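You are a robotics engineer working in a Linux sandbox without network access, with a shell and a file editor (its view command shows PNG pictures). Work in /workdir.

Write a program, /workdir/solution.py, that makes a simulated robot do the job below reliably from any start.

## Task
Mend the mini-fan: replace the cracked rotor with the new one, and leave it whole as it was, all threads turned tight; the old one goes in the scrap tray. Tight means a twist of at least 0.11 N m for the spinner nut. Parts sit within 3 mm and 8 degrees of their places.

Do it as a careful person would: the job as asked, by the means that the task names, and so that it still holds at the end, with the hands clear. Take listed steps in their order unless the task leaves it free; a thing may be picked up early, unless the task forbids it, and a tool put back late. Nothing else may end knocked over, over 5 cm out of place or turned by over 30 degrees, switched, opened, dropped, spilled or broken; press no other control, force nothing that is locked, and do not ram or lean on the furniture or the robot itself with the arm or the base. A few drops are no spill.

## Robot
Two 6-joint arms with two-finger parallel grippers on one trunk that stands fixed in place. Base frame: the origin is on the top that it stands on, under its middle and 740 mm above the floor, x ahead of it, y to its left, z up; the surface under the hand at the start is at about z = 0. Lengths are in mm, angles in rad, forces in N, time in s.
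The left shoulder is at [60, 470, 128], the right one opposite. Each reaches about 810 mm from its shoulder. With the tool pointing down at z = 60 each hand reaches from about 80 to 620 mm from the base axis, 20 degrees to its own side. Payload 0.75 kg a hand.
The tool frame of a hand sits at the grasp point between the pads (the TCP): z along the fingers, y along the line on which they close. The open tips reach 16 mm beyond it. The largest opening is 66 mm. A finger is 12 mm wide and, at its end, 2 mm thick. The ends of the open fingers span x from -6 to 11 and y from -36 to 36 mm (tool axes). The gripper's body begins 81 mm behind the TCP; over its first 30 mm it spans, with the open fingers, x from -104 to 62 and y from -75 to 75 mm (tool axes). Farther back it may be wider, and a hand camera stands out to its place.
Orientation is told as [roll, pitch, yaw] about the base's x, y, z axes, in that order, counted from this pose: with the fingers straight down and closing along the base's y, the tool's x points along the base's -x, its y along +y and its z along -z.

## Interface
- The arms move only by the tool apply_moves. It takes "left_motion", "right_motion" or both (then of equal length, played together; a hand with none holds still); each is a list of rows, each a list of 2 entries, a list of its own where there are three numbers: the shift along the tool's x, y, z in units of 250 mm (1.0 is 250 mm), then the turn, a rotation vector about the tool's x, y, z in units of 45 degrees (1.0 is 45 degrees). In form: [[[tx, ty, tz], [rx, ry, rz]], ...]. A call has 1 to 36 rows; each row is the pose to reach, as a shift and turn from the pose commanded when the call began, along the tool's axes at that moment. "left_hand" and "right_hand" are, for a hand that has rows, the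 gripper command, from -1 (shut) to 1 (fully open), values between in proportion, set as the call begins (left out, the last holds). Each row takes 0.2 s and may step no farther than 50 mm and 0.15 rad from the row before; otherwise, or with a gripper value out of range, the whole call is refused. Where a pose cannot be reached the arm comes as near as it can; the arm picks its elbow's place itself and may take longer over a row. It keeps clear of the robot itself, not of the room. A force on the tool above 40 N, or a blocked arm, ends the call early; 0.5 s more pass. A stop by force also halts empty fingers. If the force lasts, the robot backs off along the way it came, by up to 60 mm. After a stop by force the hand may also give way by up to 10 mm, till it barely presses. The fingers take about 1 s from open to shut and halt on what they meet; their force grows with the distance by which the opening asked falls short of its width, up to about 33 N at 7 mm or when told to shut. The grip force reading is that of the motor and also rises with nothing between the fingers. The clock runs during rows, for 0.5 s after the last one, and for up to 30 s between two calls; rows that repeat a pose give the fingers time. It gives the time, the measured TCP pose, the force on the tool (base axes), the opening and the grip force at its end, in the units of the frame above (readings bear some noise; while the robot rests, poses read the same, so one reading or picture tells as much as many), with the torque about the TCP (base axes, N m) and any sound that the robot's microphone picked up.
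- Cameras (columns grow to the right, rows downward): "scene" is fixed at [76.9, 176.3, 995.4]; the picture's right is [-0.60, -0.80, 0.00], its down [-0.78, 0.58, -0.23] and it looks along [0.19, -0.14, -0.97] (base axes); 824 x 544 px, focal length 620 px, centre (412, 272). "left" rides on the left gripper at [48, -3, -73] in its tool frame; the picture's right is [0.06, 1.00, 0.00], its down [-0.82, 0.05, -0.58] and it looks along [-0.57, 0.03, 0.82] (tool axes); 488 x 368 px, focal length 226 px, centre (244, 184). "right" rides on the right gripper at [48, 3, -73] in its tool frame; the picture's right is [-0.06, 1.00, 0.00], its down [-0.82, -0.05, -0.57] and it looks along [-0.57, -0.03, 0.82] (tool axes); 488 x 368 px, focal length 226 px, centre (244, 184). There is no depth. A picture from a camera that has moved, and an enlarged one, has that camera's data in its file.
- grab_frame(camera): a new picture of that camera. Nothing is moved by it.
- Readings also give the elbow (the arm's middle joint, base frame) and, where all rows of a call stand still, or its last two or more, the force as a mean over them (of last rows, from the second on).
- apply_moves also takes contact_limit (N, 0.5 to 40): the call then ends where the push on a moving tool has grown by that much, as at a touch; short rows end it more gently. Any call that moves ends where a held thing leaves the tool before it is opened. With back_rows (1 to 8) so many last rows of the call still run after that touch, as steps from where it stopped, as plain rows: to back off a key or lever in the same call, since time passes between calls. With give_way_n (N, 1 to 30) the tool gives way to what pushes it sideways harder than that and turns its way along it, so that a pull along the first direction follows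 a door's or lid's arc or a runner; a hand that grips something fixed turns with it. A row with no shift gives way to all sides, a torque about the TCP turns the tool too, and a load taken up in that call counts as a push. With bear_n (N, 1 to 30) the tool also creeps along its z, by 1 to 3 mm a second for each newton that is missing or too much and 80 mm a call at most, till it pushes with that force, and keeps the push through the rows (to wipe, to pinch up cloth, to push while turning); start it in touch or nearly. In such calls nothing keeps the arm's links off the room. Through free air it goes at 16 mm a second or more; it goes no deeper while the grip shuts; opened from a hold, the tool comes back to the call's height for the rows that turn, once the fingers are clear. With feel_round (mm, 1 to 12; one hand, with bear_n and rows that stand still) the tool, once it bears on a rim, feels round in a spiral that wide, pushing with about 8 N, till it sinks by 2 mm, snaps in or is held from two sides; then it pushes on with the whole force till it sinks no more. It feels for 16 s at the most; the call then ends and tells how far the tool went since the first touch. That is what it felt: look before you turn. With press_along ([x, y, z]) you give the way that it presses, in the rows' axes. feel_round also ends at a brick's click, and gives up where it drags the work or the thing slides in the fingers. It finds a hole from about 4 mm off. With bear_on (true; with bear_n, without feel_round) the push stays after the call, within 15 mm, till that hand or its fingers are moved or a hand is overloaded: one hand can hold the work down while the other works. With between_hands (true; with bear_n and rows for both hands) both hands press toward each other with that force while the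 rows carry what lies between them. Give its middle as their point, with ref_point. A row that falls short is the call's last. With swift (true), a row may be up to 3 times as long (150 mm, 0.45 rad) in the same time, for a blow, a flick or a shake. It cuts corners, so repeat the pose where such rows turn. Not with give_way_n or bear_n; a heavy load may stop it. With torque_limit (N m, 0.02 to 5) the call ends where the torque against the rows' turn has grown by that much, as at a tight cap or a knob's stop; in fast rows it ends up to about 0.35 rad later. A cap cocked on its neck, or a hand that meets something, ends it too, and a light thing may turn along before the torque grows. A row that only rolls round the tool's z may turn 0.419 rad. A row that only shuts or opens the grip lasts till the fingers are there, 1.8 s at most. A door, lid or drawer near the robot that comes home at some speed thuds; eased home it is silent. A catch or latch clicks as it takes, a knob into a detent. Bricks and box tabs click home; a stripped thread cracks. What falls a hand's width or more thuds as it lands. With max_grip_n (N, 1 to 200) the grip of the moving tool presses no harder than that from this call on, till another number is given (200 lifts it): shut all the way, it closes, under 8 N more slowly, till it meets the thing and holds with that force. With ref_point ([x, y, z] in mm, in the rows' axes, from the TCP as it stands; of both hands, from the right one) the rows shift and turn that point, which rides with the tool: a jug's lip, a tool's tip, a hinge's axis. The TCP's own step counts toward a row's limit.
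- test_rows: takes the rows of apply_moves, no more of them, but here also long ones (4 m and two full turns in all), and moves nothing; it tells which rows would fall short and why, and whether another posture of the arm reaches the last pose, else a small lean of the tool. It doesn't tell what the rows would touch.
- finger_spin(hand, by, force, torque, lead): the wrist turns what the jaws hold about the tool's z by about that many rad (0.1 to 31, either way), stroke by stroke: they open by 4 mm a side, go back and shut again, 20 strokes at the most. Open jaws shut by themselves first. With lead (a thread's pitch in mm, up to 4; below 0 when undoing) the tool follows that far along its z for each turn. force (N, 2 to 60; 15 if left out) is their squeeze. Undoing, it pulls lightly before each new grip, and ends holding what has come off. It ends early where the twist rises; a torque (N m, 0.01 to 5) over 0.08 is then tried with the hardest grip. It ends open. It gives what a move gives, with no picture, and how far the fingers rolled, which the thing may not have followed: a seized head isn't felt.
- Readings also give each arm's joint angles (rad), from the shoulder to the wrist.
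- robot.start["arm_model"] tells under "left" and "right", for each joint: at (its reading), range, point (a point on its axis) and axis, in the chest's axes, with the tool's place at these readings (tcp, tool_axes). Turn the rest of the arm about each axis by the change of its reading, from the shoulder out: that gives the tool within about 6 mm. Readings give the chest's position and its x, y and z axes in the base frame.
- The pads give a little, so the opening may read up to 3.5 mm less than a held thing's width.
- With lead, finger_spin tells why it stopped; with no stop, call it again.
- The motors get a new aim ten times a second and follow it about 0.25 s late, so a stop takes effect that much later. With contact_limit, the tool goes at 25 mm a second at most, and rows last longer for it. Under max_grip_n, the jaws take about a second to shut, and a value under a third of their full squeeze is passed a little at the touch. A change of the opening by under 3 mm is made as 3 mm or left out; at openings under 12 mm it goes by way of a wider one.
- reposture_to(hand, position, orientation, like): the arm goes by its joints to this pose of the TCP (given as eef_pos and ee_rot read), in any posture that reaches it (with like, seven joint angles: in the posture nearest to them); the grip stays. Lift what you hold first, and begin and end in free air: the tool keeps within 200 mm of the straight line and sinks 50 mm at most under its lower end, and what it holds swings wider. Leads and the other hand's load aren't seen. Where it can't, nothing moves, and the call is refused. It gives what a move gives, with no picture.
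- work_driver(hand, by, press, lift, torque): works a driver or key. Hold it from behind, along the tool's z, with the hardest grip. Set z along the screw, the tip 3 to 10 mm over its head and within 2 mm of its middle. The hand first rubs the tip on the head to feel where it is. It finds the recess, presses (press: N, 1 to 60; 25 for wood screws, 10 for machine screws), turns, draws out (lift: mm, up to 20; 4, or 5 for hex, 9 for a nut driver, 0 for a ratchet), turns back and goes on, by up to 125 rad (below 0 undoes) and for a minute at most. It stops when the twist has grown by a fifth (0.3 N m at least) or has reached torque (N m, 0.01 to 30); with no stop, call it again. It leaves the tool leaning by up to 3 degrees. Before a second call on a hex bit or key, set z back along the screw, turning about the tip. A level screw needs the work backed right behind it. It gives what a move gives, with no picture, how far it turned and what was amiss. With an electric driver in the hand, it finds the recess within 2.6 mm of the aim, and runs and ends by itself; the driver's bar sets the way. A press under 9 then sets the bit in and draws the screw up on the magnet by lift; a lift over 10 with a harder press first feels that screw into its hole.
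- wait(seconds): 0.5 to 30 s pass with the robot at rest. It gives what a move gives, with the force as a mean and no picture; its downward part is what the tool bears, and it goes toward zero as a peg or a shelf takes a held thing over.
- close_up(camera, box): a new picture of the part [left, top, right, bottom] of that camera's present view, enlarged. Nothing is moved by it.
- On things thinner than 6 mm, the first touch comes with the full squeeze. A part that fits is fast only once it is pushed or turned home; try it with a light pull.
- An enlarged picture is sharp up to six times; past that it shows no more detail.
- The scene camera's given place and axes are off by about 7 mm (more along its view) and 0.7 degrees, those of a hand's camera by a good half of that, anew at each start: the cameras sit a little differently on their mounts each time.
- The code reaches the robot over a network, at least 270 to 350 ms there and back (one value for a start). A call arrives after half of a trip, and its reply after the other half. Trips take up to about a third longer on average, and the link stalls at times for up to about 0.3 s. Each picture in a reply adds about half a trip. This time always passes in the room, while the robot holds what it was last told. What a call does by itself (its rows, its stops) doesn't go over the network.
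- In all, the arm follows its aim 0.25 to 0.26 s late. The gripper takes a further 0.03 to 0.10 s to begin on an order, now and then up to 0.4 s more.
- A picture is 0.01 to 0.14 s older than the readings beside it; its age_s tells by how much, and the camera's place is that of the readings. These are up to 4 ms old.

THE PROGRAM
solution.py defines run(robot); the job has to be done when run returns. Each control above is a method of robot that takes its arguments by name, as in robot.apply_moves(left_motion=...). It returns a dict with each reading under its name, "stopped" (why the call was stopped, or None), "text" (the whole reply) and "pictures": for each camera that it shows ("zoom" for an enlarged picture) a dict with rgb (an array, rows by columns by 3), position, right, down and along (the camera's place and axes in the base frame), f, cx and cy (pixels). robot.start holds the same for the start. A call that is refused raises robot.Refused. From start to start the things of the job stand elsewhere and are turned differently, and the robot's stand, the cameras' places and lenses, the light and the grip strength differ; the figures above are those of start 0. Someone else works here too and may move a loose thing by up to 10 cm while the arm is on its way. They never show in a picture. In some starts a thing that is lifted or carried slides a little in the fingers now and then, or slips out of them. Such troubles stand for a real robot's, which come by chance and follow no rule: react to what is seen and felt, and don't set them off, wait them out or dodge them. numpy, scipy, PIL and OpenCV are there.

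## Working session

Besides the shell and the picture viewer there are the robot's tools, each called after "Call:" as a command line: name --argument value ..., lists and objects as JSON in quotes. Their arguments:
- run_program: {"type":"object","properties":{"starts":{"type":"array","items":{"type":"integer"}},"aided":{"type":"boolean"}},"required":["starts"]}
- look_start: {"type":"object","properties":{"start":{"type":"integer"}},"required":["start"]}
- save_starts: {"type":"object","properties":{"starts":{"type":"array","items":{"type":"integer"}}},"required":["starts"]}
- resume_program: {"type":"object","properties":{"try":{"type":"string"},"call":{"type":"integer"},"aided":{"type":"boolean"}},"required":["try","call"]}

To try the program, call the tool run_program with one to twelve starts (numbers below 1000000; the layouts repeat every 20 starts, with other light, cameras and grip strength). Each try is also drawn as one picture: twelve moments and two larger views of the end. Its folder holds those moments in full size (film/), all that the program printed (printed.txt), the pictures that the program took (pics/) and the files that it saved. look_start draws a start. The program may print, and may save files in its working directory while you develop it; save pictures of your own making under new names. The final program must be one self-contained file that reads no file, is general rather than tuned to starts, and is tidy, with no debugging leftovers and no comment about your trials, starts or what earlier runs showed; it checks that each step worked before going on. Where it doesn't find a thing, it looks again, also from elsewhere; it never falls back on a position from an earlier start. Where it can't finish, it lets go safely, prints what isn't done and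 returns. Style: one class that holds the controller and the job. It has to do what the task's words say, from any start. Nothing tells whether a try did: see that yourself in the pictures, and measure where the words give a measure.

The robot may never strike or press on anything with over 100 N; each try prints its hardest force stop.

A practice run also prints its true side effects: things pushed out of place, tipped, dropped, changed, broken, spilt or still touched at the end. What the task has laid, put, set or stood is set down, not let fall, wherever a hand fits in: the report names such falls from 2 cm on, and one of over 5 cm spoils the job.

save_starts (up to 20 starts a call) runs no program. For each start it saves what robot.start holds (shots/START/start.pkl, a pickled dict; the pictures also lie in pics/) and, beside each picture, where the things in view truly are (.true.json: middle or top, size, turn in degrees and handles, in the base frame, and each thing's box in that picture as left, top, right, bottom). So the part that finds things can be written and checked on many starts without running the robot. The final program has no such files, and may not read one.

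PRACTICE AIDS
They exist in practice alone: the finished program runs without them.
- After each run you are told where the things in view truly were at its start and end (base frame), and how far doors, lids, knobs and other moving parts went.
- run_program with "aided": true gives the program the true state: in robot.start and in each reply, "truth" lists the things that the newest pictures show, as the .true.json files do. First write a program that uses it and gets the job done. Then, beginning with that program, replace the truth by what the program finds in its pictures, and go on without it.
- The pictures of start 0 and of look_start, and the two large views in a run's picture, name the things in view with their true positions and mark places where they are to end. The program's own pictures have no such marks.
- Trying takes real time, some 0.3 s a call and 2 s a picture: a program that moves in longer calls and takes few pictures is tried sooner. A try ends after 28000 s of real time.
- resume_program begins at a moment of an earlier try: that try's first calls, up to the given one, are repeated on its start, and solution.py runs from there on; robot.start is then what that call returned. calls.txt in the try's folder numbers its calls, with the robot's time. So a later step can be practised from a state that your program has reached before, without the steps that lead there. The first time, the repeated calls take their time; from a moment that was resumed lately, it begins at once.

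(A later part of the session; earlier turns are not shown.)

```bash
cd /workdir && ls && wc -l src/*.py && cat src/a_head.py src/b_models.py
```

```text
dev
pics
runs
shots
solution.py
src
start0
   44 src/a_head.py
   83 src/b_models.py
  196 src/c_vision.py
   54 src/d_arm.py
  748 src/e_job.py
 1125 total
"""Mends the mini-fan: guard, nut, collar and cracked rotor off; new rotor, collar, nut and guard on.

One hand steadies the fan by a pivot knob while the other works on the shaft. Every part is found
with the hand's own camera by fitting its circular edges, so the tool is aimed by what is seen and
not by the motors' readings alone. Lengths are in mm, angles in rad, forces in N.
"""
from types import SimpleNamespace as Bag

import cv2
import numpy as np
from scipy.spatial.transform import Rotation

UP = np.array([0.0, 0.0, 1.0])
DOWN = np.diag([-1.0, 1.0, -1.0])  # tool axes with the fingers straight down
SIDE = {"left": 1, "right": -1}


# ---------------------------------------------------------------- geometry

def unit(v):
    return v / np.maximum(np.linalg.norm(v, axis=-1, keepdims=True), 1e-12)


def length(v):
    return float(np.linalg.norm(v))


def turn(vector):
    return Rotation.from_rotvec(vector).as_matrix()


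def turn_vector(matrix):
    return Rotation.from_matrix(matrix).as_rotvec()


def swing(a, b):
    """The shortest rotation that takes direction a to direction b."""
    axis = np.cross(a, b)
    return turn(unit(axis) * np.arctan2(length(axis), a @ b))


def at_height(point, z):
    return np.array([point[0], point[1], z], float)


# ---------------------------------------------------------------- the parts' outlines

TINTED, ANY, WIRE = range(3)  # an edge with a known change of colour, any edge, a thin bright line
NEAR, FAR = 1, -1  # a ring may show only on the side that faces the camera, or only on the other
LIGHTER, DARKER = (0.33, 0.33, 0.33), (-0.33, -0.33, -0.33)
ORANGE, GOLD, BLUE = (0.7, -0.35, -0.35), (0.25, 0.45, -0.7), (-0.6, 0.0, 0.6)


def curve(points, normals, tangents, edge, side=0):
    """`edge` is ANY, WIRE, or the colour that the inside has more of than the outside."""
    n, tinted = len(points), isinstance(edge, tuple)
    return {"point": points, "normal": normals, "tangent": tangents, "side": np.full(n, side),
            "kind": np.full(n, TINTED if tinted else edge), "tint": np.tile(edge if tinted else LIGHTER, (n, 1))}


def ring(radius, z, edge, side=0):
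    angles = np.linspace(0, 2 * np.pi, int(np.clip(5 * radius, 30, 150)), endpoint=False)
    normals = np.c_[np.cos(angles), np.sin(angles), 0 * angles]
    return curve(radius * normals + z * UP, normals, np.cross(UP, normals), edge, side)


def line(a, b, outward, edge):
    points = np.linspace(a, b, 20)
    return curve(points, np.tile(outward, (20, 1)), np.tile(unit(points[1] - points[0]), (20, 1)), edge)


def outline(*curves):
    return {key: np.concatenate([c[key] for c in curves]) for key in curves[0]}


def finger_outline(gap):
    """The end, upper and lower edge of each finger as the hand's camera sees them, in tool axes."""
    edges = [((5.5, -0.1, 16), (-1, -0.1, 16), (0, -1, 0)),
             ((8.84, 3.36, 12.9), (12.47, 11.1, -5.1), (1, 0, 0)),
             ((-3.36, 0.37, 10.9), (-12.97, 3.07, -15.1), (0, -1, 0))]
    out = np.array([0, gap / 2, 0])
    return outline(*[line((a + out) * m, (b + out) * m, np.multiply(n, m), DARKER)
                     for m in ((1, 1, 1), (1, -1, 1)) for a, b, n in edges])


def finger_blocks(gap):
    """Convex blocks that cover the fingers and their carriers, in tool axes."""
    finger = [(8.5, -0.2, 16), (8.5, 2.2, 16), (-1.8, -0.2, 16), (19.5, 25, -37), (-29.5, 7.5, -60), (-10, 40, -60)]
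    carrier = [(20, 22, -36), (20, 70, -36), (-25, 10, -55), (-25, 70, -55), (20, 70, -55)]
    return [(np.array(block) + [0, gap / 2, 0]) * (1, side, 1) for block in (finger, carrier) for side in (1, -1)]


def spokes(radius, z):
    """Radial wires, as seen by a coarse search."""
    wires = ring(radius, z, WIRE)
    return dict(wires, normal=wires["tangent"], tangent=wires["normal"])


# Each outline has its origin in the middle of the thing's top and its z axis upward (the pivot's, outward).
RIM = outline(ring(77, 0, LIGHTER), ring(72.1, 0, DARKER))
PIVOT = outline(ring(9.1, 0, ANY), ring(11, -1.9, ANY))
GUARD = outline(ring(18, 0, ANY), ring(20, -2, ANY, FAR), ring(40.1, -14.5, WIRE), ring(58.2, -21.6, WIRE),
                ring(77, -32.7, BLUE))
GUARD_COARSE = outline(ring(20, -2, ANY), spokes(27, -12), spokes(33, -13), ring(40.1, -14.5, WIRE), spokes(49, -18),
                       ring(58.2, -21.6, WIRE), ring(67, -30, ANY), ring(77, -32.7, ANY))
NUT = outline(ring(14.5, 0, ORANGE, FAR), ring(14.5, 0, ANY, NEAR), ring(15, -13.5, ORANGE, NEAR))
COLLAR = outline(ring(13, 0, GOLD), ring(13, -8, GOLD, NEAR), ring(3.33, 0, ANY))
HUB = outline(ring(17.5, 0, ANY), ring(19, -1.55, ANY), ring(3.3, 0, ANY))

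# Colours as (hue in degrees, its tolerance, least saturation, most saturation).
COLOURS = {"orange": (22, 10, 0.72, 1), "gold": (46, 10, 0.6, 1), "tan": (46, 11, 0.22, 0.52),
           "blue": (217, 20, 0.38, 1), "red": (358, 13, 0.55, 1)}

RIM_HEIGHT = 93.4  # the rim's top over the table
SHAFT_TIP = 12.6  # over the rim
THREAD, PITCH = 5.8, 1.0  # how far over its seat the nut comes free, and its travel in a turn
TIGHT = 0.27  # N m at the wrist: the 0.11 that is asked for, the wrist's own friction and a margin
PIVOT_OUT, PIVOT_DROP = 91.5, 24.4  # the pivot knob's face from the fan's axis, and under the rim
BOARD_TOP, BOARD_HALF = 8.0, np.array([145.0, 360.0])
TRAY_FLOOR, TRAY_HALF = 12.0, 90.0


def make_part(name, model, colour, radius, height, width, bite, seat):
    """`width` is gripped, `bite` deep from the top; `seat` is the top's height over the rim when fitted."""
    return Bag(name=name, model=model, colour=colour, radius=radius, height=height, width=width, bite=bite, seat=seat,
               coarse=GUARD_COARSE if model is GUARD else model, pos=None, axis=UP, over=0.0, place="loose")
```

```bash
cd /workdir && cat src/c_vision.py src/d_arm.py
```

```text
# ---------------------------------------------------------------- vision

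def make_view(picture, position=None, axes=None):
    """A picture with its camera; `free` marks the pixels that the fingers don't hide."""
    if axes is None:
        position = np.array(picture["position"], float)
        axes = camera_axes(picture)
    rgb = cv2.GaussianBlur(np.asarray(picture["rgb"], np.float32), (0, 0), 0.9)
    return Bag(rgb=rgb, position=position, axes=axes, f=picture["f"], free=np.ones(rgb.shape[:2], np.uint8),
               centre=np.array([picture["cx"], picture["cy"]]) - 0.5)


def camera_axes(picture):
    return Rotation.from_matrix([picture["right"], picture["down"], picture["along"]]).as_matrix()


def project(view, points):
    q = (points - view.position) @ view.axes.T
    return view.centre + view.f * q[..., :2] / np.maximum(q[..., 2:], 1.0)


def sample(image, pixels):
    pixels = pixels.astype(np.float32)
    return cv2.remap(image, pixels[..., 0], pixels[..., 1], cv2.INTER_LINEAR, borderValue=0)


def hide(view, points):
    hull = cv2.convexHull(np.round(project(view, points)).astype(np.int32))
    cv2.fillConvexPoly(view.free, hull, 0)
    cv2.polylines(view.free, [hull], True, 0, 3)


def find_edges(view, model, pos, axes, reach):
    """Looks across each visible point of the model for the edges nearby.

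    Gives their offsets in pixels, their weights, and how the offset changes with the pose.
    """
    points = pos + model["point"] @ axes.T
    normals = model["normal"] @ axes.T
    facing = np.sum(normals * unit(view.position - points), 1) * model["side"]
    pixels = project(view, points)
    keep = ((model["side"] == 0) | (facing > 0.05)) & (sample(view.free, pixels[None])[0] > 0)
    if keep.sum() < 6:
        return None
    points, normals, pixels = points[keep], normals[keep], pixels[keep]
    along = unit(project(view, points + 0.1 * model["tangent"][keep] @ axes.T) - pixels)
    across = np.c_[along[:, 1], -along[:, 0]]
    across *= np.sign(np.sum(across * (project(view, points + 0.1 * normals) - pixels), 1))[:, None]
    scale = np.median(view.f / np.maximum((points - view.position) @ view.axes[2], 1.0))
    wire = max(1, round(0.9 * scale + 0.5))
    half = int(np.clip(reach * scale, 3, 80)) + 2
    grid = pixels[:, None] + np.arange(-half, half + 1.0)[:, None] * across[:, None]
    profile = sum(sample(view.rgb, grid + k * along[:, None]) for k in (-1.5, 0, 1.5)) / 3
    profile /= profile.mean((1, 2), keepdims=True) + 15
    step = (np.roll(profile, 1, 1) - np.roll(profile, -1, 1)) / 2
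    grey = profile.mean(2)
    ridge = 0.2 * (2 * grey - np.roll(grey, wire, 1) - np.roll(grey, -wire, 1))
    ridge[:, :wire] = ridge[:, -wire:] = 0
    kind = model["kind"][keep, None]
    response = np.where(kind == TINTED, np.einsum("nmc,nc->nm", step, model["tint"][keep]),
                        np.where(kind == WIRE, ridge, np.sqrt((step ** 2).mean(2))))
    free = sample(view.free, grid) > 0
    free &= np.roll(free, 2, 1) & np.roll(free, -2, 1)
    free[:, 0] = free[:, -1] = False
    response = np.where(free, np.maximum(response, 0), 0)

    a, b, c = response[:, :-2], response[:, 1:-1], response[:, 2:]
    strength = np.where((b > a) & (b >= c) & (b > 0.012) & (a > 0) & (c > 0), b, 0)
    offset = np.arange(1 - half, half) + 0.5 * (a - c) / np.minimum(a - 2 * b + c, -1e-9)
    best = np.argsort(-strength, 1)[:, :4]
    strength, offset = np.take_along_axis(strength, best, 1), np.take_along_axis(offset, best, 1)
    weight = strength / (strength + 0.03) * np.sqrt(strength / (strength[:, :1] + 1e-9))
    moves = [np.broadcast_to(e, points.shape) for e in np.eye(3)] + [np.cross(e, points - pos) for e in np.eye(3)]
    slope = np.stack([np.sum(across * (project(view, points + 1e-3 * m) - pixels), 1) for m in moves], 1) / 1e-3
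    return Bag(offset=np.where(strength > 0, offset, 1e3), weight=weight, slope=slope,
               pixels=pixels, across=across, index=np.flatnonzero(keep))


def fit(views, model, pos, axes, spread, lean):
    """Fits the model's place and the lean of its z axis to the edges in the views.

    `spread` and `lean` say how far off the given pose may be. The score is the share of the
    visible outline that lies on an edge.
    """
    rng = np.random.default_rng(0)
    first_pos, first_axis = np.array(pos, float), axes[:, 2]
    pos = first_pos.copy()
    reach = 2 * spread + lean * np.abs(model["point"]).max()
    for round_ in range(7):
        edges = [e for e in (find_edges(v, model, pos, axes, reach) for v in views) if e]
        if sum((e.weight[:, 0] > 0).sum() for e in edges) < 12:
            return Bag(pos=first_pos, axis=first_axis, score=0.0, count=0)
        basis = np.zeros((6, 5))
        basis[:3, :3], basis[3:, 3:] = np.eye(3) * spread, axes[:, :2] * lean
        offset, weight = np.vstack([e.offset for e in edges]), np.vstack([e.weight for e in edges])
        slope = np.vstack([e.slope for e in edges]) @ basis
        gone = np.r_[(pos - first_pos) / spread, np.cross(first_axis, axes[:, 2]) @ axes[:, :2] / lean]
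        x, tolerance = np.zeros(5), 3.0 if round_ < 2 else 1.8
        if round_ < 2:
            picks = rng.choice(weight.size, (1200, 5), p=weight.ravel() / weight.sum(dtype=float))
            rows = slope[picks // 4].transpose(0, 2, 1)
            trials = np.linalg.solve(rows @ rows.transpose(0, 2, 1) + np.eye(5),
                                     rows @ offset.ravel()[picks][..., None] - gone[:, None])[..., 0]
            trials[0] = 0
            some = slice(None, None, 1 + len(slope) // 300)
            miss = ((trials @ slope[some].T)[..., None] - offset[some]).astype(np.float32)
            votes = (weight[some] * np.maximum(0, 1 - (miss / tolerance) ** 2)).max(2).sum(1)
            x = trials[np.argmax(votes * (1 - 0.01 * ((trials + gone) ** 2).sum(1)))]
        for _ in range(6):
            miss = offset - (slope @ x)[:, None]
            trust = weight * np.maximum(0, 1 - (miss / tolerance) ** 2) ** 2
            chosen = np.arange(len(trust)), np.argmax(trust, 1)
            trust, miss = trust[chosen], miss[chosen]
            x = np.linalg.solve(slope.T @ (slope * trust[:, None]) + 2 * np.eye(5),
                                slope.T @ (trust * offset[chosen]) - 2 * gone)
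        pos, axes = pos + (basis @ x)[:3], turn((basis @ x)[3:]) @ axes
        reach = max(0.35 * reach, 0.8)
    good = (trust > 0) & (np.abs(miss) < 1.1)
    return Bag(pos=pos, axis=axes[:, 2], score=good.mean(), count=good.sum())


def flatten(view, centre, axes, radius, grain):
    """The view redrawn on the plane through `centre`, at `grain` mm a pixel, and where it is valid."""
    n = int(np.ceil(radius / grain))
    steps = np.arange(-n, n + 1) * grain
    points = centre + steps[None, :, None] * axes[:, 0] + steps[:, None, None] * axes[:, 1]
    pixels = project(view, points)
    coarse = grain * view.f / length(centre - view.position)
    rgb = cv2.GaussianBlur(view.rgb, (0, 0), 0.4 * coarse) if coarse > 1.5 else view.rgb
    valid = (sample(view.free, pixels) > 0) & ((points - view.position) @ view.axes[2] > 10)
    return sample(rgb, pixels), cv2.erode(valid.astype(np.uint8), np.ones((3, 3), np.uint8)).astype(np.float32)


def best_places(score, centre, axes, grain, radius, apart):
    """The highest separate peaks of a map made by flatten, as (score, place)."""
    n = len(score) // 2
    rows, columns = np.mgrid[-n:n + 1, -n:n + 1] * grain
    score = np.where(np.hypot(rows, columns) <= radius, score, -1.0)
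    places = []
    for _ in range(4):
        k = np.unravel_index(np.argmax(score), score.shape)
        if score[k] <= 0:
            break
        places.append((float(score[k]), centre + columns[k] * axes[:, 0] + rows[k] * axes[:, 1]))
        score[np.hypot(rows - rows[k], columns - columns[k]) < apart] = -1.0
    return places


def search_outline(view, model, centre, axes, radius):
    """Places near `centre` where the picture's edges run as the model's do."""
    size = np.abs(model["point"][:, :2]).max()
    grain = 0.35 + size / 90
    n = int(np.ceil(size / grain)) + 1
    shown = (model["side"] * (model["normal"] @ axes.T @ (view.position - centre)) >= 0)
    heights = np.round(model["point"][:, 2] / (3 * grain)).astype(int)
    total = 0
    for height in np.unique(heights[shown]):
        chosen = shown & (heights == height)
        points, normals = model["point"][chosen], model["normal"][chosen]
        rgb, valid = flatten(view, centre + points[:, 2].mean() * axes[:, 2], axes, radius + size, grain)
        rgb = np.log(rgb + 20)
        doubled = (cv2.Sobel(rgb, -1, 1, 0) + 1j * cv2.Sobel(rgb, -1, 0, 1)) ** 2
        parts = [cv2.GaussianBlur(p.sum(2) * valid, (0, 0), 1.2) for p in (doubled.real, doubled.imag, abs(doubled))]
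        kernel = np.zeros((2 * n + 1, 2 * n + 1), np.complex64)
        cells = np.round(points[:, :2] / grain).astype(int) + n
        np.add.at(kernel, (cells[:, 1], cells[:, 0]), (normals[:, 0] + 1j * normals[:, 1]) ** 2)
        for field, weights in ((parts[0], kernel.real), (parts[1], kernel.imag)):
            total = total + cv2.filter2D(field / (parts[2] + 0.1), -1, weights.copy(), borderType=cv2.BORDER_CONSTANT)
    return best_places(total / shown.sum(), centre, axes, grain, radius, 0.3 * size)


def has_colour(rgb, colour):
    hue, tolerance, least, most = COLOURS[colour]
    hsv = cv2.cvtColor(rgb / 255, cv2.COLOR_RGB2HSV)
    return ((np.abs((hsv[..., 0] - hue + 180) % 360 - 180) < tolerance) & (hsv[..., 1] > least)
            & (hsv[..., 1] <= most) & (hsv[..., 2] > 0.15))


def search_colour(view, colour, size, centre, radius, square=False):
    """Places near `centre` with a level patch of that colour and half-width, and none of it around.

    The dark arms and a rotor in front of the patch count neither for a place nor against it.
    """
    grain = 1 + size / 40
    rgb, valid = flatten(view, centre, np.eye(3), radius + 1.4 * size, grain)
    patch = has_colour(rgb, colour)
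    hidden = (valid == 0) | (rgb.max(2) < 50) | has_colour(rgb, "tan")
    field = np.where(hidden & ~patch, 0.25, patch * valid).astype(np.float32)
    n = int(1.4 * size / grain)
    rows, columns = np.abs(np.mgrid[-n:n + 1, -n:n + 1]) * grain / size
    distance = np.maximum(rows, columns) if square else np.hypot(rows, columns)
    inside, around = distance <= 1, (distance > 1.05) & (distance < 1.4)
    score = cv2.filter2D(field, -1, inside / inside.sum() - around / around.sum())
    return best_places(score, centre, np.eye(3), grain, radius, size)


# ---------------------------------------------------------------- the arms

# Friction keeps a joint short of its command by about this much when it turns up or down.
LAG_UP = np.array([0.003, 0.011, 0.003, 0.005, 0.006, 0.006])
LAG_DOWN = np.array([-0.002, -0.025, -0.007, -0.003, -0.004, -0.004])
TIPS = 16.0  # the fingertips beyond the TCP
FULL_GAP = 66.0


def arm_chain(model, chest):
    moving = np.ptp(model["range"], axis=1) > 0
    return Bag(moving=moving, at=np.array(model["at"])[moving], points=np.array(model["point"])[moving] + chest,
               axes=unit(np.array(model["axis"]))[moving], limits=np.array(model["range"])[moving],
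               tcp=np.array(model["tcp"]) + chest, tool=turn(turn_vector(np.transpose(model["tool_axes"]))))


def forward(chain, joints):
    """The tool's place and axes, and their Jacobian."""
    rotation, shift, lines = np.eye(3), np.zeros(3), []
    for point, axis, step in zip(chain.points, chain.axes, turn(chain.axes * (joints - chain.at)[:, None])):
        lines.append((rotation @ point + shift, rotation @ axis))
        shift, rotation = shift + rotation @ (point - step @ point), rotation @ step
    pos = rotation @ chain.tcp + shift
    points, axes = np.transpose(lines, (1, 0, 2))
    return pos, rotation @ chain.tool, np.c_[np.cross(axes, pos - points), axes].T


def inverse(chain, pos, axes, joints):
    weights = np.repeat([1.0, 200.0], 3)
    for _ in range(40):
        now, now_axes, jacobian = forward(chain, joints)
        error = weights * np.r_[pos - now, turn_vector(axes @ now_axes.T)]
        if np.abs(error).max() < 1e-3:
            break
        jacobian = weights[:, None] * jacobian
        step = np.linalg.solve(jacobian.T @ jacobian + 4 * np.eye(6), jacobian.T @ error)
        joints = np.clip(joints + step * min(1, 0.3 / np.abs(step).max()), *chain.limits.T)
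    return joints


def row(shift=(0, 0, 0), rotation=(0, 0, 0)):
    return [[float(v) / 250 for v in shift], [float(v) / (np.pi / 4) for v in rotation]]


def upright(yaw=0.0):
    return turn(yaw * UP) @ DOWN


def distance_to_path(point, a, b):
    point, a, b = point[:2], a[:2], b[:2]
    share = np.clip((point - a) @ (b - a) / max((b - a) @ (b - a), 1e-9), 0, 1)
    return length(a + share * (b - a) - point)
```

```bash
cd /workdir && sed -n 1,480p src/e_job.py
```

```text
# ---------------------------------------------------------------- the controller and the job

class FanRepair:
    """A step that doesn't work raises RuntimeError and is tried again from a fresh look."""

    def __init__(self, robot):
        self.robot = robot
        self.readings = robot.start
        self.left, self.right = self.make_hand("left"), self.make_hand("right")
        self.worker = self.helper = None
        self.guard = make_part("guard", GUARD, None, 77, 42, 40, 9.5, 37.6)
        self.nut = make_part("nut", NUT, "orange", 15, 14, 30, 9.5, 16.6)
        self.collar = make_part("collar", COLLAR, "gold", 13, 8, 26, 6, 2.6)
        self.old = make_part("cracked rotor", HUB, "tan", 67, 24, 38, 7.5, -5.4)
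        self.new = make_part("new rotor", HUB, "blue", 67, 24, 38, 7.5, -5.4)
        self.parts = [self.guard, self.nut, self.collar, self.old, self.new]
        for part in self.parts[:4]:
            part.place = "fan"
        self.fan = Bag(pos=None, axis=UP, steadied=False)  # pos is the middle of the rim
        self.board = self.tray = None
        self.scene_error = np.zeros(3)

    def make_hand(self, name):
        """`lean` turns the tool's axes as read into those that its camera finds; `aim` is the joints' command."""
        start = self.robot.start
        hand = Bag(name=name, side=SIDE[name], lean=np.eye(3), held=None, grasp=None, camera_error=np.zeros(3),
                   chain=arm_chain(start["arm_model"][name], np.array(start["chest position"])))
        pos, axes = self.pose(hand)
        picture = start["pictures"][name]
        hand.camera_pos, hand.camera_axes = axes.T @ (picture["position"] - pos), camera_axes(picture) @ axes
        hand.aim = self.joints(hand)
        return hand

    # ------------------------------------------------------------ moving

    def call(self, control, **arguments):
        try:
            reply = getattr(self.robot, control)(**arguments)
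        except self.robot.Refused as refusal:
            raise RuntimeError(f"{control} was refused: {refusal}") from refusal
        if "left_eef_pos" in reply:
            self.readings = reply
        return reply

    def read(self, hand, key):
        return np.array(self.readings[f"{hand.name}_{key}"], float)

    def pose(self, hand):
        axes = Rotation.from_euler("xyz", self.read(hand, "ee_rot")).as_matrix() @ DOWN
        return self.read(hand, "eef_pos"), hand.lean @ axes

    def joints(self, hand):
        pos, axes = self.pose(hand)
        return inverse(hand.chain, pos, hand.lean.T @ axes, self.read(hand, "joint angles")[hand.chain.moving])

    def send(self, hand, rows, gap=None, **options):
        options[f"{hand.name}_motion"] = rows
        if gap is not None:
            options[f"{hand.name}_hand"] = float(np.clip(2 * gap / FULL_GAP - 1, -1, 1))
        reply = self.call("apply_moves", **options)
        if hand.held and self.read(hand, "finger_gap") < hand.held.width - 9:
            part, hand.held = hand.held, None
            if part.place == "hand":
                part.pos, part.axis, part.place = self.pose(hand)[0], UP, "loose"
            hand.aim = self.joints(hand)
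            raise RuntimeError(f"the {part.name} left the fingers")
        return reply

    def move(self, hand, pos, axes=None, pace=36.0, pressing=False, **options):
        """Goes straight to a pose, with each joint's command ahead of it by its lag. True if nothing stopped it.

        When `pressing`, the pose lies beyond what the tool will touch, and the soft arm bears on that.
        """
        first, first_axes = self.pose(hand)
        rotation = np.zeros(3) if axes is None else turn_vector(axes @ first_axes.T)
        count = int(min(35, 1 + np.ceil(1.57 * max(length(pos - first) / pace, length(rotation) / 0.11))))
        start = joints = moved = self.joints(hand)
        lag, way, aims = np.clip(hand.aim - start, 1.5 * LAG_DOWN, 1.5 * LAG_UP), np.zeros(6), [hand.aim]
        for share in (1 - np.cos(np.pi * np.arange(1, count + 1) / count)) / 2:
            between = hand.lean.T @ turn(share * rotation) @ first_axes
            joints = inverse(hand.chain, first + share * (pos - first), between, joints)
            turning = (np.abs(joints - moved) > 0.0015) | (np.sign(joints - moved) == way)
            way = np.where(turning, np.sign(joints - moved), way)
            moved = np.where(turning, joints, moved)
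            lag = np.where(way > 0, LAG_UP, np.where(way < 0, LAG_DOWN, lag))
            aims.append(moved + lag)
        poses = [forward(hand.chain, aim)[:2] for aim in aims]
        origin, frame = poses[0]
        rows = [row(frame.T @ (p - origin), turn_vector(frame.T @ a)) for p, a in poses[1:]]
        reply = self.send(hand, rows + rows[-1:], **options)
        now = self.joints(hand)
        if reply["stopped"] and "contact_limit" in options:
            (end, end_axes), along = poses[-1], unit(pos - first)
            hand.aim = inverse(hand.chain, end + along * (along @ (self.pose(hand)[0] - end)), end_axes, now)
        elif reply["stopped"]:
            hand.aim = now
        elif pressing:
            hand.aim = aims[-1]
        else:
            lag = np.clip(aims[-1] - now, LAG_DOWN - 0.003, LAG_UP + 0.003)
            sliding = (np.sign(now - start) == way) & (np.abs(now - start) > 0.004)
            hand.aim = now + np.where(sliding, 0.7 * np.where(way > 0, LAG_UP, LAG_DOWN) + 0.3 * lag, lag)
        return not reply["stopped"]

    def reach(self, hand, pos, axes=None, within=2.0, **options):
        """Moves to a pose in free air and makes up for what it falls short."""
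        for _ in range(4):
            if not self.move(hand, pos, axes, **options):
                raise RuntimeError(f"the {hand.name} hand was stopped on its way")
            miss = length(self.pose(hand)[0] - pos)
            if miss < within:
                return
        if miss > within + 12:
            raise RuntimeError(f"the {hand.name} hand can't reach {np.round(pos)}")

    def settle(self, hand):
        """Puts the command where the joints have no wish to creep."""
        (origin, frame, _), hand.aim = forward(hand.chain, hand.aim), self.joints(hand) + (LAG_UP + LAG_DOWN) / 2
        pos, axes, _ = forward(hand.chain, hand.aim)
        self.send(hand, [row(frame.T @ (pos - origin), turn_vector(frame.T @ axes))])

    def travel(self, hand, pos, axes, within=5.0, gap=None):
        """Goes up, across and down, as low as clears the things on the way."""
        here = self.pose(hand)[0]
        part = hand.held
        hang = TIPS + (part.height - part.bite if part else 0)
        height = max(70, 58 + hang)
        if self.fan.pos is not None and distance_to_path(self.fan.pos, here, pos) < 115 + (part.radius if part else 40):
            tops = [SHAFT_TIP] + [p.seat + 3 * (p is self.nut) for p in self.parts if p.place == "fan"]
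            height = self.fan.pos[2] + max(tops) + hang + 12
        if length((pos - here)[:2]) > 12:
            if here[2] < height - 3:
                self.reach(hand, at_height(here, height), within=6)
            if pos[2] < height - 3:
                self.reach(hand, at_height(pos, height), axes, within=9, gap=gap)
        self.reach(hand, pos, axes, within, gap=gap)

    def rest(self, hand):
        self.travel(hand, np.array([130.0, 290.0 * hand.side, 200.0]), upright(), within=15)

    def set_gap(self, hand, gap):
        self.send(hand, [row()], gap)
        if abs(self.read(hand, "finger_gap") - gap) > 3 and self.read(hand, "grasp_force") < 20:
            self.send(hand, [row()] * 3)
        return float(self.read(hand, "finger_gap"))

    def roll(self, hand, angle, step=0.415, sink=0.0, gap=None, **options):
        """Turns the wrist, clockwise from above if the angle is positive. Gives the angle that it made."""
        before = self.joints(hand)[5]
        count = int(np.clip(np.ceil(abs(angle) / step), 1, 35))
        rows = [row((0, 0, sink), (0, 0, angle * i / count)) for i in range(0 if sink else 1, count + 1)]
        self.send(hand, rows if gap is None else [row()] + rows, gap, **options)
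        pos, axes, _ = forward(hand.chain, hand.aim)
        hand.aim = inverse(hand.chain, pos + sink * axes[:, 2], axes, hand.aim)
        hand.aim[5] = self.joints(hand)[5]
        return before - hand.aim[5]

    # ------------------------------------------------------------ looking

    def look(self, hand, target=None, size=None):
        """A view from the hand's camera, enlarged round `target` if one is given."""
        if target is None:
            picture = self.call("grab_frame", camera=hand.name)["pictures"][hand.name]
        else:
            pos, axes = self.pose(hand)
            whole = self.robot.start["pictures"][hand.name]
            q = hand.camera_axes @ (axes.T @ (target - pos) - hand.camera_pos - hand.camera_error)
            full = np.array(whole["rgb"].shape[1::-1], float)
            half = full / 2 * np.clip(2 * whole["f"] * size / max(q[2], 1) / full[1], 1 / 6, 1)
            middle = np.clip(whole["f"] * q[:2] / max(q[2], 1) + [whole["cx"], whole["cy"]], half, full - half)
            box = [int(v) for v in np.r_[middle - half, middle + half]]
            picture = self.call("close_up", camera=hand.name, box=box)["pictures"]["zoom"]
        axes = camera_axes(picture).T @ hand.camera_axes
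        pos = picture["position"] - axes @ hand.camera_pos
        axes = hand.lean @ axes
        view = make_view(picture, pos + axes @ (hand.camera_pos + hand.camera_error), hand.camera_axes @ axes.T)
        view.tool, view.tool_axes, view.whole = pos, axes, view.free.copy()
        for block in finger_blocks(self.read(hand, "finger_gap")):
            hide(view, pos + block @ axes.T)
        return view

    def look_at_scene(self):
        view = make_view(self.call("grab_frame", camera="scene")["pictures"]["scene"])
        view.position -= self.scene_error
        return view

    def calibrate(self, hand):
        """Finds where the hand's camera truly sits, from where it sees the fingers."""
        for yaw in (0.0, 0.5, -0.5, 1.0):
            self.reach(hand, np.array([130.0, 290.0 * hand.side, 200.0]), upright(yaw * hand.side), 15, gap=FULL_GAP)
            pos, axes = self.pose(hand)
            view = self.look(hand, pos + 8 * axes[:, 2], 42)
            view.free = view.whole
            found = fit([view], finger_outline(FULL_GAP), view.tool, view.tool_axes, 6.5, 0.003)
            if found.score > 0.75:
                hand.camera_error -= view.tool_axes.T @ (found.pos - view.tool)
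                return
        raise RuntimeError(f"the {hand.name} camera doesn't show the fingers")

    def detect(self, view, model, coarse, guess, axis, radius, enough=0.55):
        """The best fit of an outline within `radius` of the guess, or None."""
        axes = swing(UP, axis)
        best = None
        for _, place in search_outline(view, coarse, guess, axes, radius)[:2]:
            found = fit([view], model, place, axes, 5.0, 0.07)
            if found.score > enough and found.count > 25 and (best is None or found.count > best.count):
                best = found
                if found.score > 0.8:
                    break
        return best

    def level_on_fan(self, hand, view, found, over_rim):
        """Takes the fan's axis as the true vertical, and corrects the hand's lean and the fan's place by it."""
        correction = swing(found.axis, UP)
        hand.lean = correction @ hand.lean
        self.fan.pos = view.tool + correction @ (found.pos - view.tool) - over_rim * UP
        for part in self.parts:
            if part.place == "fan":
                part.pos, part.axis = self.fan.pos + part.seat * UP, UP

    def see_rim(self):
        view = self.look(self.worker)
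        enough = 0.3 if self.worker.held in (self.old, self.new, self.guard) else 0.5
        found = fit([view], RIM, self.fan.pos, np.eye(3), 2.5, 0.025)
        if found.score < enough:
            found = self.detect(view, RIM, RIM, self.fan.pos, UP, 40 if self.fan.steadied else 120, enough)
        if found is None:
            raise RuntimeError("the fan's rim isn't in sight")
        self.level_on_fan(self.worker, view, found, 0)

    def see_close(self, hand, part, spread=2.5, lean=0.05):
        """Measures a part that is about where it is thought to be. False if it isn't there."""
        view = self.look(hand, part.pos - 4 * part.axis, min(part.width, 2 * part.radius) / 2 + 10) \
            if part is not self.guard else self.look(hand)
        found = fit([view], part.model, part.pos, swing(UP, part.axis), spread, lean)
        if found.score < 0.6:
            found = self.detect(view, part.model, part.coarse, part.pos, part.axis, 14)
        if found is None or (part.colour and self.colour_share(view, part, found) < 0.4):
            return False
        part.pos, part.axis = found.pos, found.axis
        if part is self.guard and part.place == "fan":
            self.level_on_fan(hand, view, found, part.seat)
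        return True

    @staticmethod
    def colour_share(view, part, found):
        points = found.pos + ring(0.33 * part.width, 0, ANY)["point"] @ swing(UP, found.axis).T
        return has_colour(sample(view.rgb, project(view, points)[None]), part.colour).mean()

    def see_in_hand(self, hand):
        """Measures how the held part sits in the fingers."""
        part = hand.held
        pos, axes = self.pose(hand)
        part.pos, part.axis = pos + axes @ hand.grasp.pos, axes @ hand.grasp.axis
        if not self.see_close(hand, part):
            raise RuntimeError(f"the {part.name} has shifted in the fingers")
        hand.grasp = Bag(pos=axes.T @ (part.pos - pos), axis=axes.T @ part.axis)

    def candidates(self, view, part, centre, radius):
        if part is self.guard:
            return [place for score, place in search_outline(view, part.coarse, centre, np.eye(3), radius) if score > 0.12]
        found = search_colour(view, part.colour, part.radius, centre - 0.4 * part.height * UP, radius)
        return [at_height(place, centre[2]) for score, place in found if score > 0.15]

    def guesses(self, hand, part):
        """Where a part may be: where it was, then wherever the cameras show something like it."""
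        top = RIM_HEIGHT + part.seat if part.place == "fan" else BOARD_TOP + part.height
        if part.pos is not None:
            yield at_height(part.pos, part.pos[2] if abs(part.pos[2] - top) < 20 else top)
        middle = np.array([280.0, 0.0, top])
        self.rest(hand)
        yield from self.candidates(self.look_at_scene(), part, middle, 580)[:2]
        for x, y in ((130, 290), (130, 90), (300, 290), (300, 90), (20, 200)):
            self.travel(hand, np.array([x, y * hand.side, 190.0]), upright(), within=15)
            yield from self.candidates(self.look(hand), part, np.array([x + 60, y * hand.side, top]), 280)[:1]

    def grip_pose(self, hand, part, bite):
        """The tool pose along the part's axis with the fingertips `bite` below its top."""
        axes = swing(UP, part.axis) @ upright(self.free_yaw(hand, part.pos))
        aside = 0 if part is self.nut else 1.5
        return part.pos + (TIPS - bite) * part.axis - aside * axes[:, 0], axes

    def free_yaw(self, hand, pos):
        """The hand's bracket juts out ahead; near the leaflet it is turned to the side."""
        return 1.1 * hand.side if self.board is not None and pos[0] > self.board[0] + 70 else 0.0

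    def in_reach(self, hand, pos, height=70.0):
        shoulder = hand.chain.points[1]
        return 150 < length((pos - shoulder)[:2]) < np.sqrt(598 ** 2 - (height + 200 - shoulder[2]) ** 2)

    def find(self, hand, part):
        """Finds a loose part, or the guard on the fan, and leaves the hand close over it."""
        for guess in self.guesses(hand, part):
            for _ in range(3):
                if not self.in_reach(hand, guess, guess[2] + 25):
                    break
                part.pos, part.axis = guess, UP
                self.travel(hand, *self.grip_pose(hand, part, -18 if part.place == "fan" else -50), 9, FULL_GAP)
                view = self.look(hand)
                found = self.detect(view, part.model, part.coarse, guess, UP, 45)
                if found and (not part.colour or self.colour_share(view, part, found) > 0.4):
                    part.pos, part.axis = found.pos, found.axis
                    if part.place == "fan":
                        self.level_on_fan(hand, view, found, part.seat)
                    self.travel(hand, *self.grip_pose(hand, part, -8), 4, part.width + 16)
                    if self.see_close(hand, part, 4.0, 0.07):
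                        return
                    continue
                nearby = self.candidates(view, part, guess, 140)
                if not nearby or length(nearby[0] - guess) < 15:
                    break
                guess = nearby[0]
        raise RuntimeError(f"the {part.name} wasn't found")

    def survey(self):
        """Finds the fan, the new rotor and the tray, and gives each hand its role."""
        for hand in (self.left, self.right):
            self.calibrate(hand)
        middle = np.array([330.0, 0.0, RIM_HEIGHT + self.guard.seat])
        views = [self.look_at_scene(), self.look(self.left), self.look(self.right)]
        places = [p for view in views for p in search_outline(view, GUARD_COARSE, middle, np.eye(3), 330)]
        if not places:
            raise RuntimeError("the fan wasn't found")
        self.guard.pos = max(places, key=lambda p: p[0])[1]
        self.fan.pos = at_height(self.guard.pos, RIM_HEIGHT)
        self.worker, self.helper = (self.left, self.right) if self.fan.pos[1] > 15 else (self.right, self.left)
        rotors = [p for view in views for p in search_colour(view, "blue", self.new.radius, at_height(middle, 22), 580)]
        if rotors:
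            self.new.pos = at_height(max(rotors, key=lambda p: p[0])[1], BOARD_TOP + self.new.height)
        self.find(self.worker, self.guard)
        self.board = self.fan.pos.copy()
        in_scene = search_outline(views[0], GUARD_COARSE, self.guard.pos, np.eye(3), 40)
        if in_scene and in_scene[0][0] > 0.22:
            self.scene_error = in_scene[0][1] - self.guard.pos
        trays = [p for view in views for p in search_colour(view, "red", TRAY_HALF, at_height(middle, 28), 580, True)]
        if not trays:
            raise RuntimeError("the scrap tray wasn't found")
        self.tray = max(trays, key=lambda p: p[0])[1] - self.scene_error

    # ------------------------------------------------------------ handling

    def straddle(self, hand, part, bite):
        """Puts the open fingers round a part that has just been measured under them."""
        pos, axes = self.grip_pose(hand, part, bite)
        for _ in range(4):
            self.move(hand, pos, axes, pace=10)
            miss = length(self.pose(hand)[0] - pos)
            if miss < 1.7:
                break
        if miss > 5:
            raise RuntimeError(f"the fingers don't get round the {part.name}")

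    def shut_on(self, hand, part):
        if not part.width - 5 < self.set_gap(hand, 0) < part.width + 2:
            raise RuntimeError(f"the fingers didn't close on the {part.name}")
        pos, axes = self.pose(hand)
        hand.held, hand.grasp = part, Bag(pos=axes.T @ (part.pos - pos) * (1, 0, 1), axis=axes.T @ part.axis)

    def grasp(self, hand, part):
        self.straddle(hand, part, part.bite)
        self.shut_on(hand, part)

    def take(self, hand, part):
        """Picks up a loose part, unless the hand has it already."""
        if hand.held is not part:
            self.find(hand, part)
            self.grasp(hand, part)
            part.place = "hand"

    def held_top(self, hand):
        pos, axes = self.pose(hand)
        return pos + axes @ hand.grasp.pos

    def release(self, hand, place):
        part, hand.held = hand.held, None
        part.pos, part.axis, part.place = self.held_top(hand), UP, place
        self.move(hand, self.pose(hand)[0], gap=part.width + 12)
        pos, axes = self.pose(hand)
        self.reach(hand, pos - (part.bite + 20) * axes[:, 2], within=9)

    def tool_for(self, hand, top, yaw=None):
        """The tool pose that holds the part upright with the middle of its top at `top`."""
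        axes = self.pose(hand)[1] if yaw is None else upright(yaw)
        axes = swing(axes @ hand.grasp.axis, UP) @ axes
        return top - axes @ hand.grasp.pos, axes

    def free_spot(self, part, near, hands):
        """The level, empty spot nearest to `near` that these hands reach."""
        taken = [(np.zeros(3), 52), (self.fan.pos, 100)] + [(h.chain.points[0], 108) for h in (self.left, self.right)]
        taken += [(p.pos, p.radius + 8) for p in self.parts if p.place == "loose" and p is not part and p.pos is not None]
        room = max(part.radius, 26) + 8
        spots = [np.array([x, y, 0.0]) for x in range(20, 400, 6) for y in range(-360, 361, 6)]
        for spot in sorted(spots, key=lambda s: length((s - near)[:2])):
            inward = BOARD_HALF - np.abs(spot - self.board)[:2]
            if ((inward.min() > part.radius + 8 or inward[0] < -part.radius - 8)
                    and all(length((spot - pos)[:2]) > radius + room for pos, radius in taken)
                    and np.abs(spot - self.tray)[:2].max() > TRAY_HALF + part.radius + 14
                    and all(self.in_reach(hand, spot, 100) for hand in hands)):
                return at_height(spot, BOARD_TOP if inward.min() > 0 else 0)
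        raise RuntimeError(f"there is no room for the {part.name}")

    def touch_down(self, hand, spot):
        """Lowers the held part on to a spot. Gives how far over the spot's height it came to rest."""
        part = hand.held
        pos, axes = self.tool_for(hand, spot + part.height * UP, 0.0)
        self.travel(hand, pos + 30 * UP, axes)
        self.see_in_hand(hand)
        pos, axes = self.tool_for(hand, spot + part.height * UP)
        self.move(hand, pos + 20 * UP, axes, pace=8, contact_limit=8)
        for depth in (16, 30):
            self.move(hand, pos - depth * UP, axes, pace=4, contact_limit=4)
            over = self.pose(hand)[0][2] - pos[2]
            if over > 4 - depth:
                break
        return over

    def park(self, hand, part, *other_hands):
        self.take(hand, part)
        if self.touch_down(hand, self.free_spot(part, self.parking_place(part), (hand,) + other_hands)) < -12:
            raise RuntimeError(f"the {part.name} didn't touch down")
        self.release(hand, "loose")

    def parking_place(self, part):
        side = self.worker.side
        if part is self.guard:
            return np.array([self.board[0] - 240, self.board[1] / 2 + 220 * side, 0])
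        if part in (self.nut, self.collar):
            return self.board + [-118, side * (110 if part is self.nut else 165), 0]
        return np.array([self.board[0] - 230, -30 * side, 0])

    # ------------------------------------------------------------ the helper's hold

    def steady_fan(self):
        """The helper takes the fan by the pivot knob on its own side."""
        hand = self.helper
        out = np.array([0.0, hand.side, 0.0])
        axes = turn(-hand.side * np.pi / 2 * UP) @ turn([0, -np.radians(58), 0]) @ DOWN
        face = self.fan.pos + PIVOT_OUT * out - PIVOT_DROP * UP
        self.reach(hand, face + 110 * out + 130 * UP, axes, 10, gap=44)
        for back, radius in ((55, 45), (26, 15), (26, 15), (26, 15)):
            tips = face - 10 * out - 2 * UP
            self.reach(hand, tips - (TIPS + back) * axes[:, 2] - 2.5 * axes[:, 0], axes)
            found = self.detect(self.look(hand, face, radius + 16), PIVOT, PIVOT, face, out, radius, 0.7)
            if found is None:
                raise RuntimeError("the fan's pivot knob wasn't found")
            moved, face = length(found.pos - face), found.pos
            if back < 30 and moved < 4:
                break
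        self.reach(hand, face - 10 * out - 2 * UP - TIPS * axes[:, 2] - 2.5 * axes[:, 0], axes, 1.5, pace=10)
        if not 17 < self.set_gap(hand, 0) < 26:
            self.let_fan_go()
            raise RuntimeError("the fingers didn't close on the pivot knob")
        self.fan.steadied = True

    def ease_hold(self):
        """Lets the fan settle on its foot and takes it again."""
        self.set_gap(self.helper, 30)
        if not 17 < self.set_gap(self.helper, 0) < 26:
            self.let_fan_go()
            self.steady_fan()

    def let_fan_go(self):
        hand = self.helper
        self.set_gap(hand, 44)
        self.fan.steadied = False
        pos, axes = self.pose(hand)
        self.reach(hand, pos - 60 * axes[:, 2], within=6)
        self.reach(hand, pos + [0, 110 * hand.side, 130], within=10)
        self.rest(hand)

    # ------------------------------------------------------------ work at the shaft

    def measure_on_fan(self, part, over):
        """Looks at the fan and at a part on it. Gives how far over its seat that is; `over` is what is expected."""
        self.see_rim()
        part.pos, part.axis = self.fan.pos + (part.seat + over) * UP, UP
        if not self.see_close(self.worker, part, 3.0, 0.02):
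            raise RuntimeError(f"the {part.name} isn't on the shaft")
        return part.pos[2] - self.fan.pos[2] - part.seat
```

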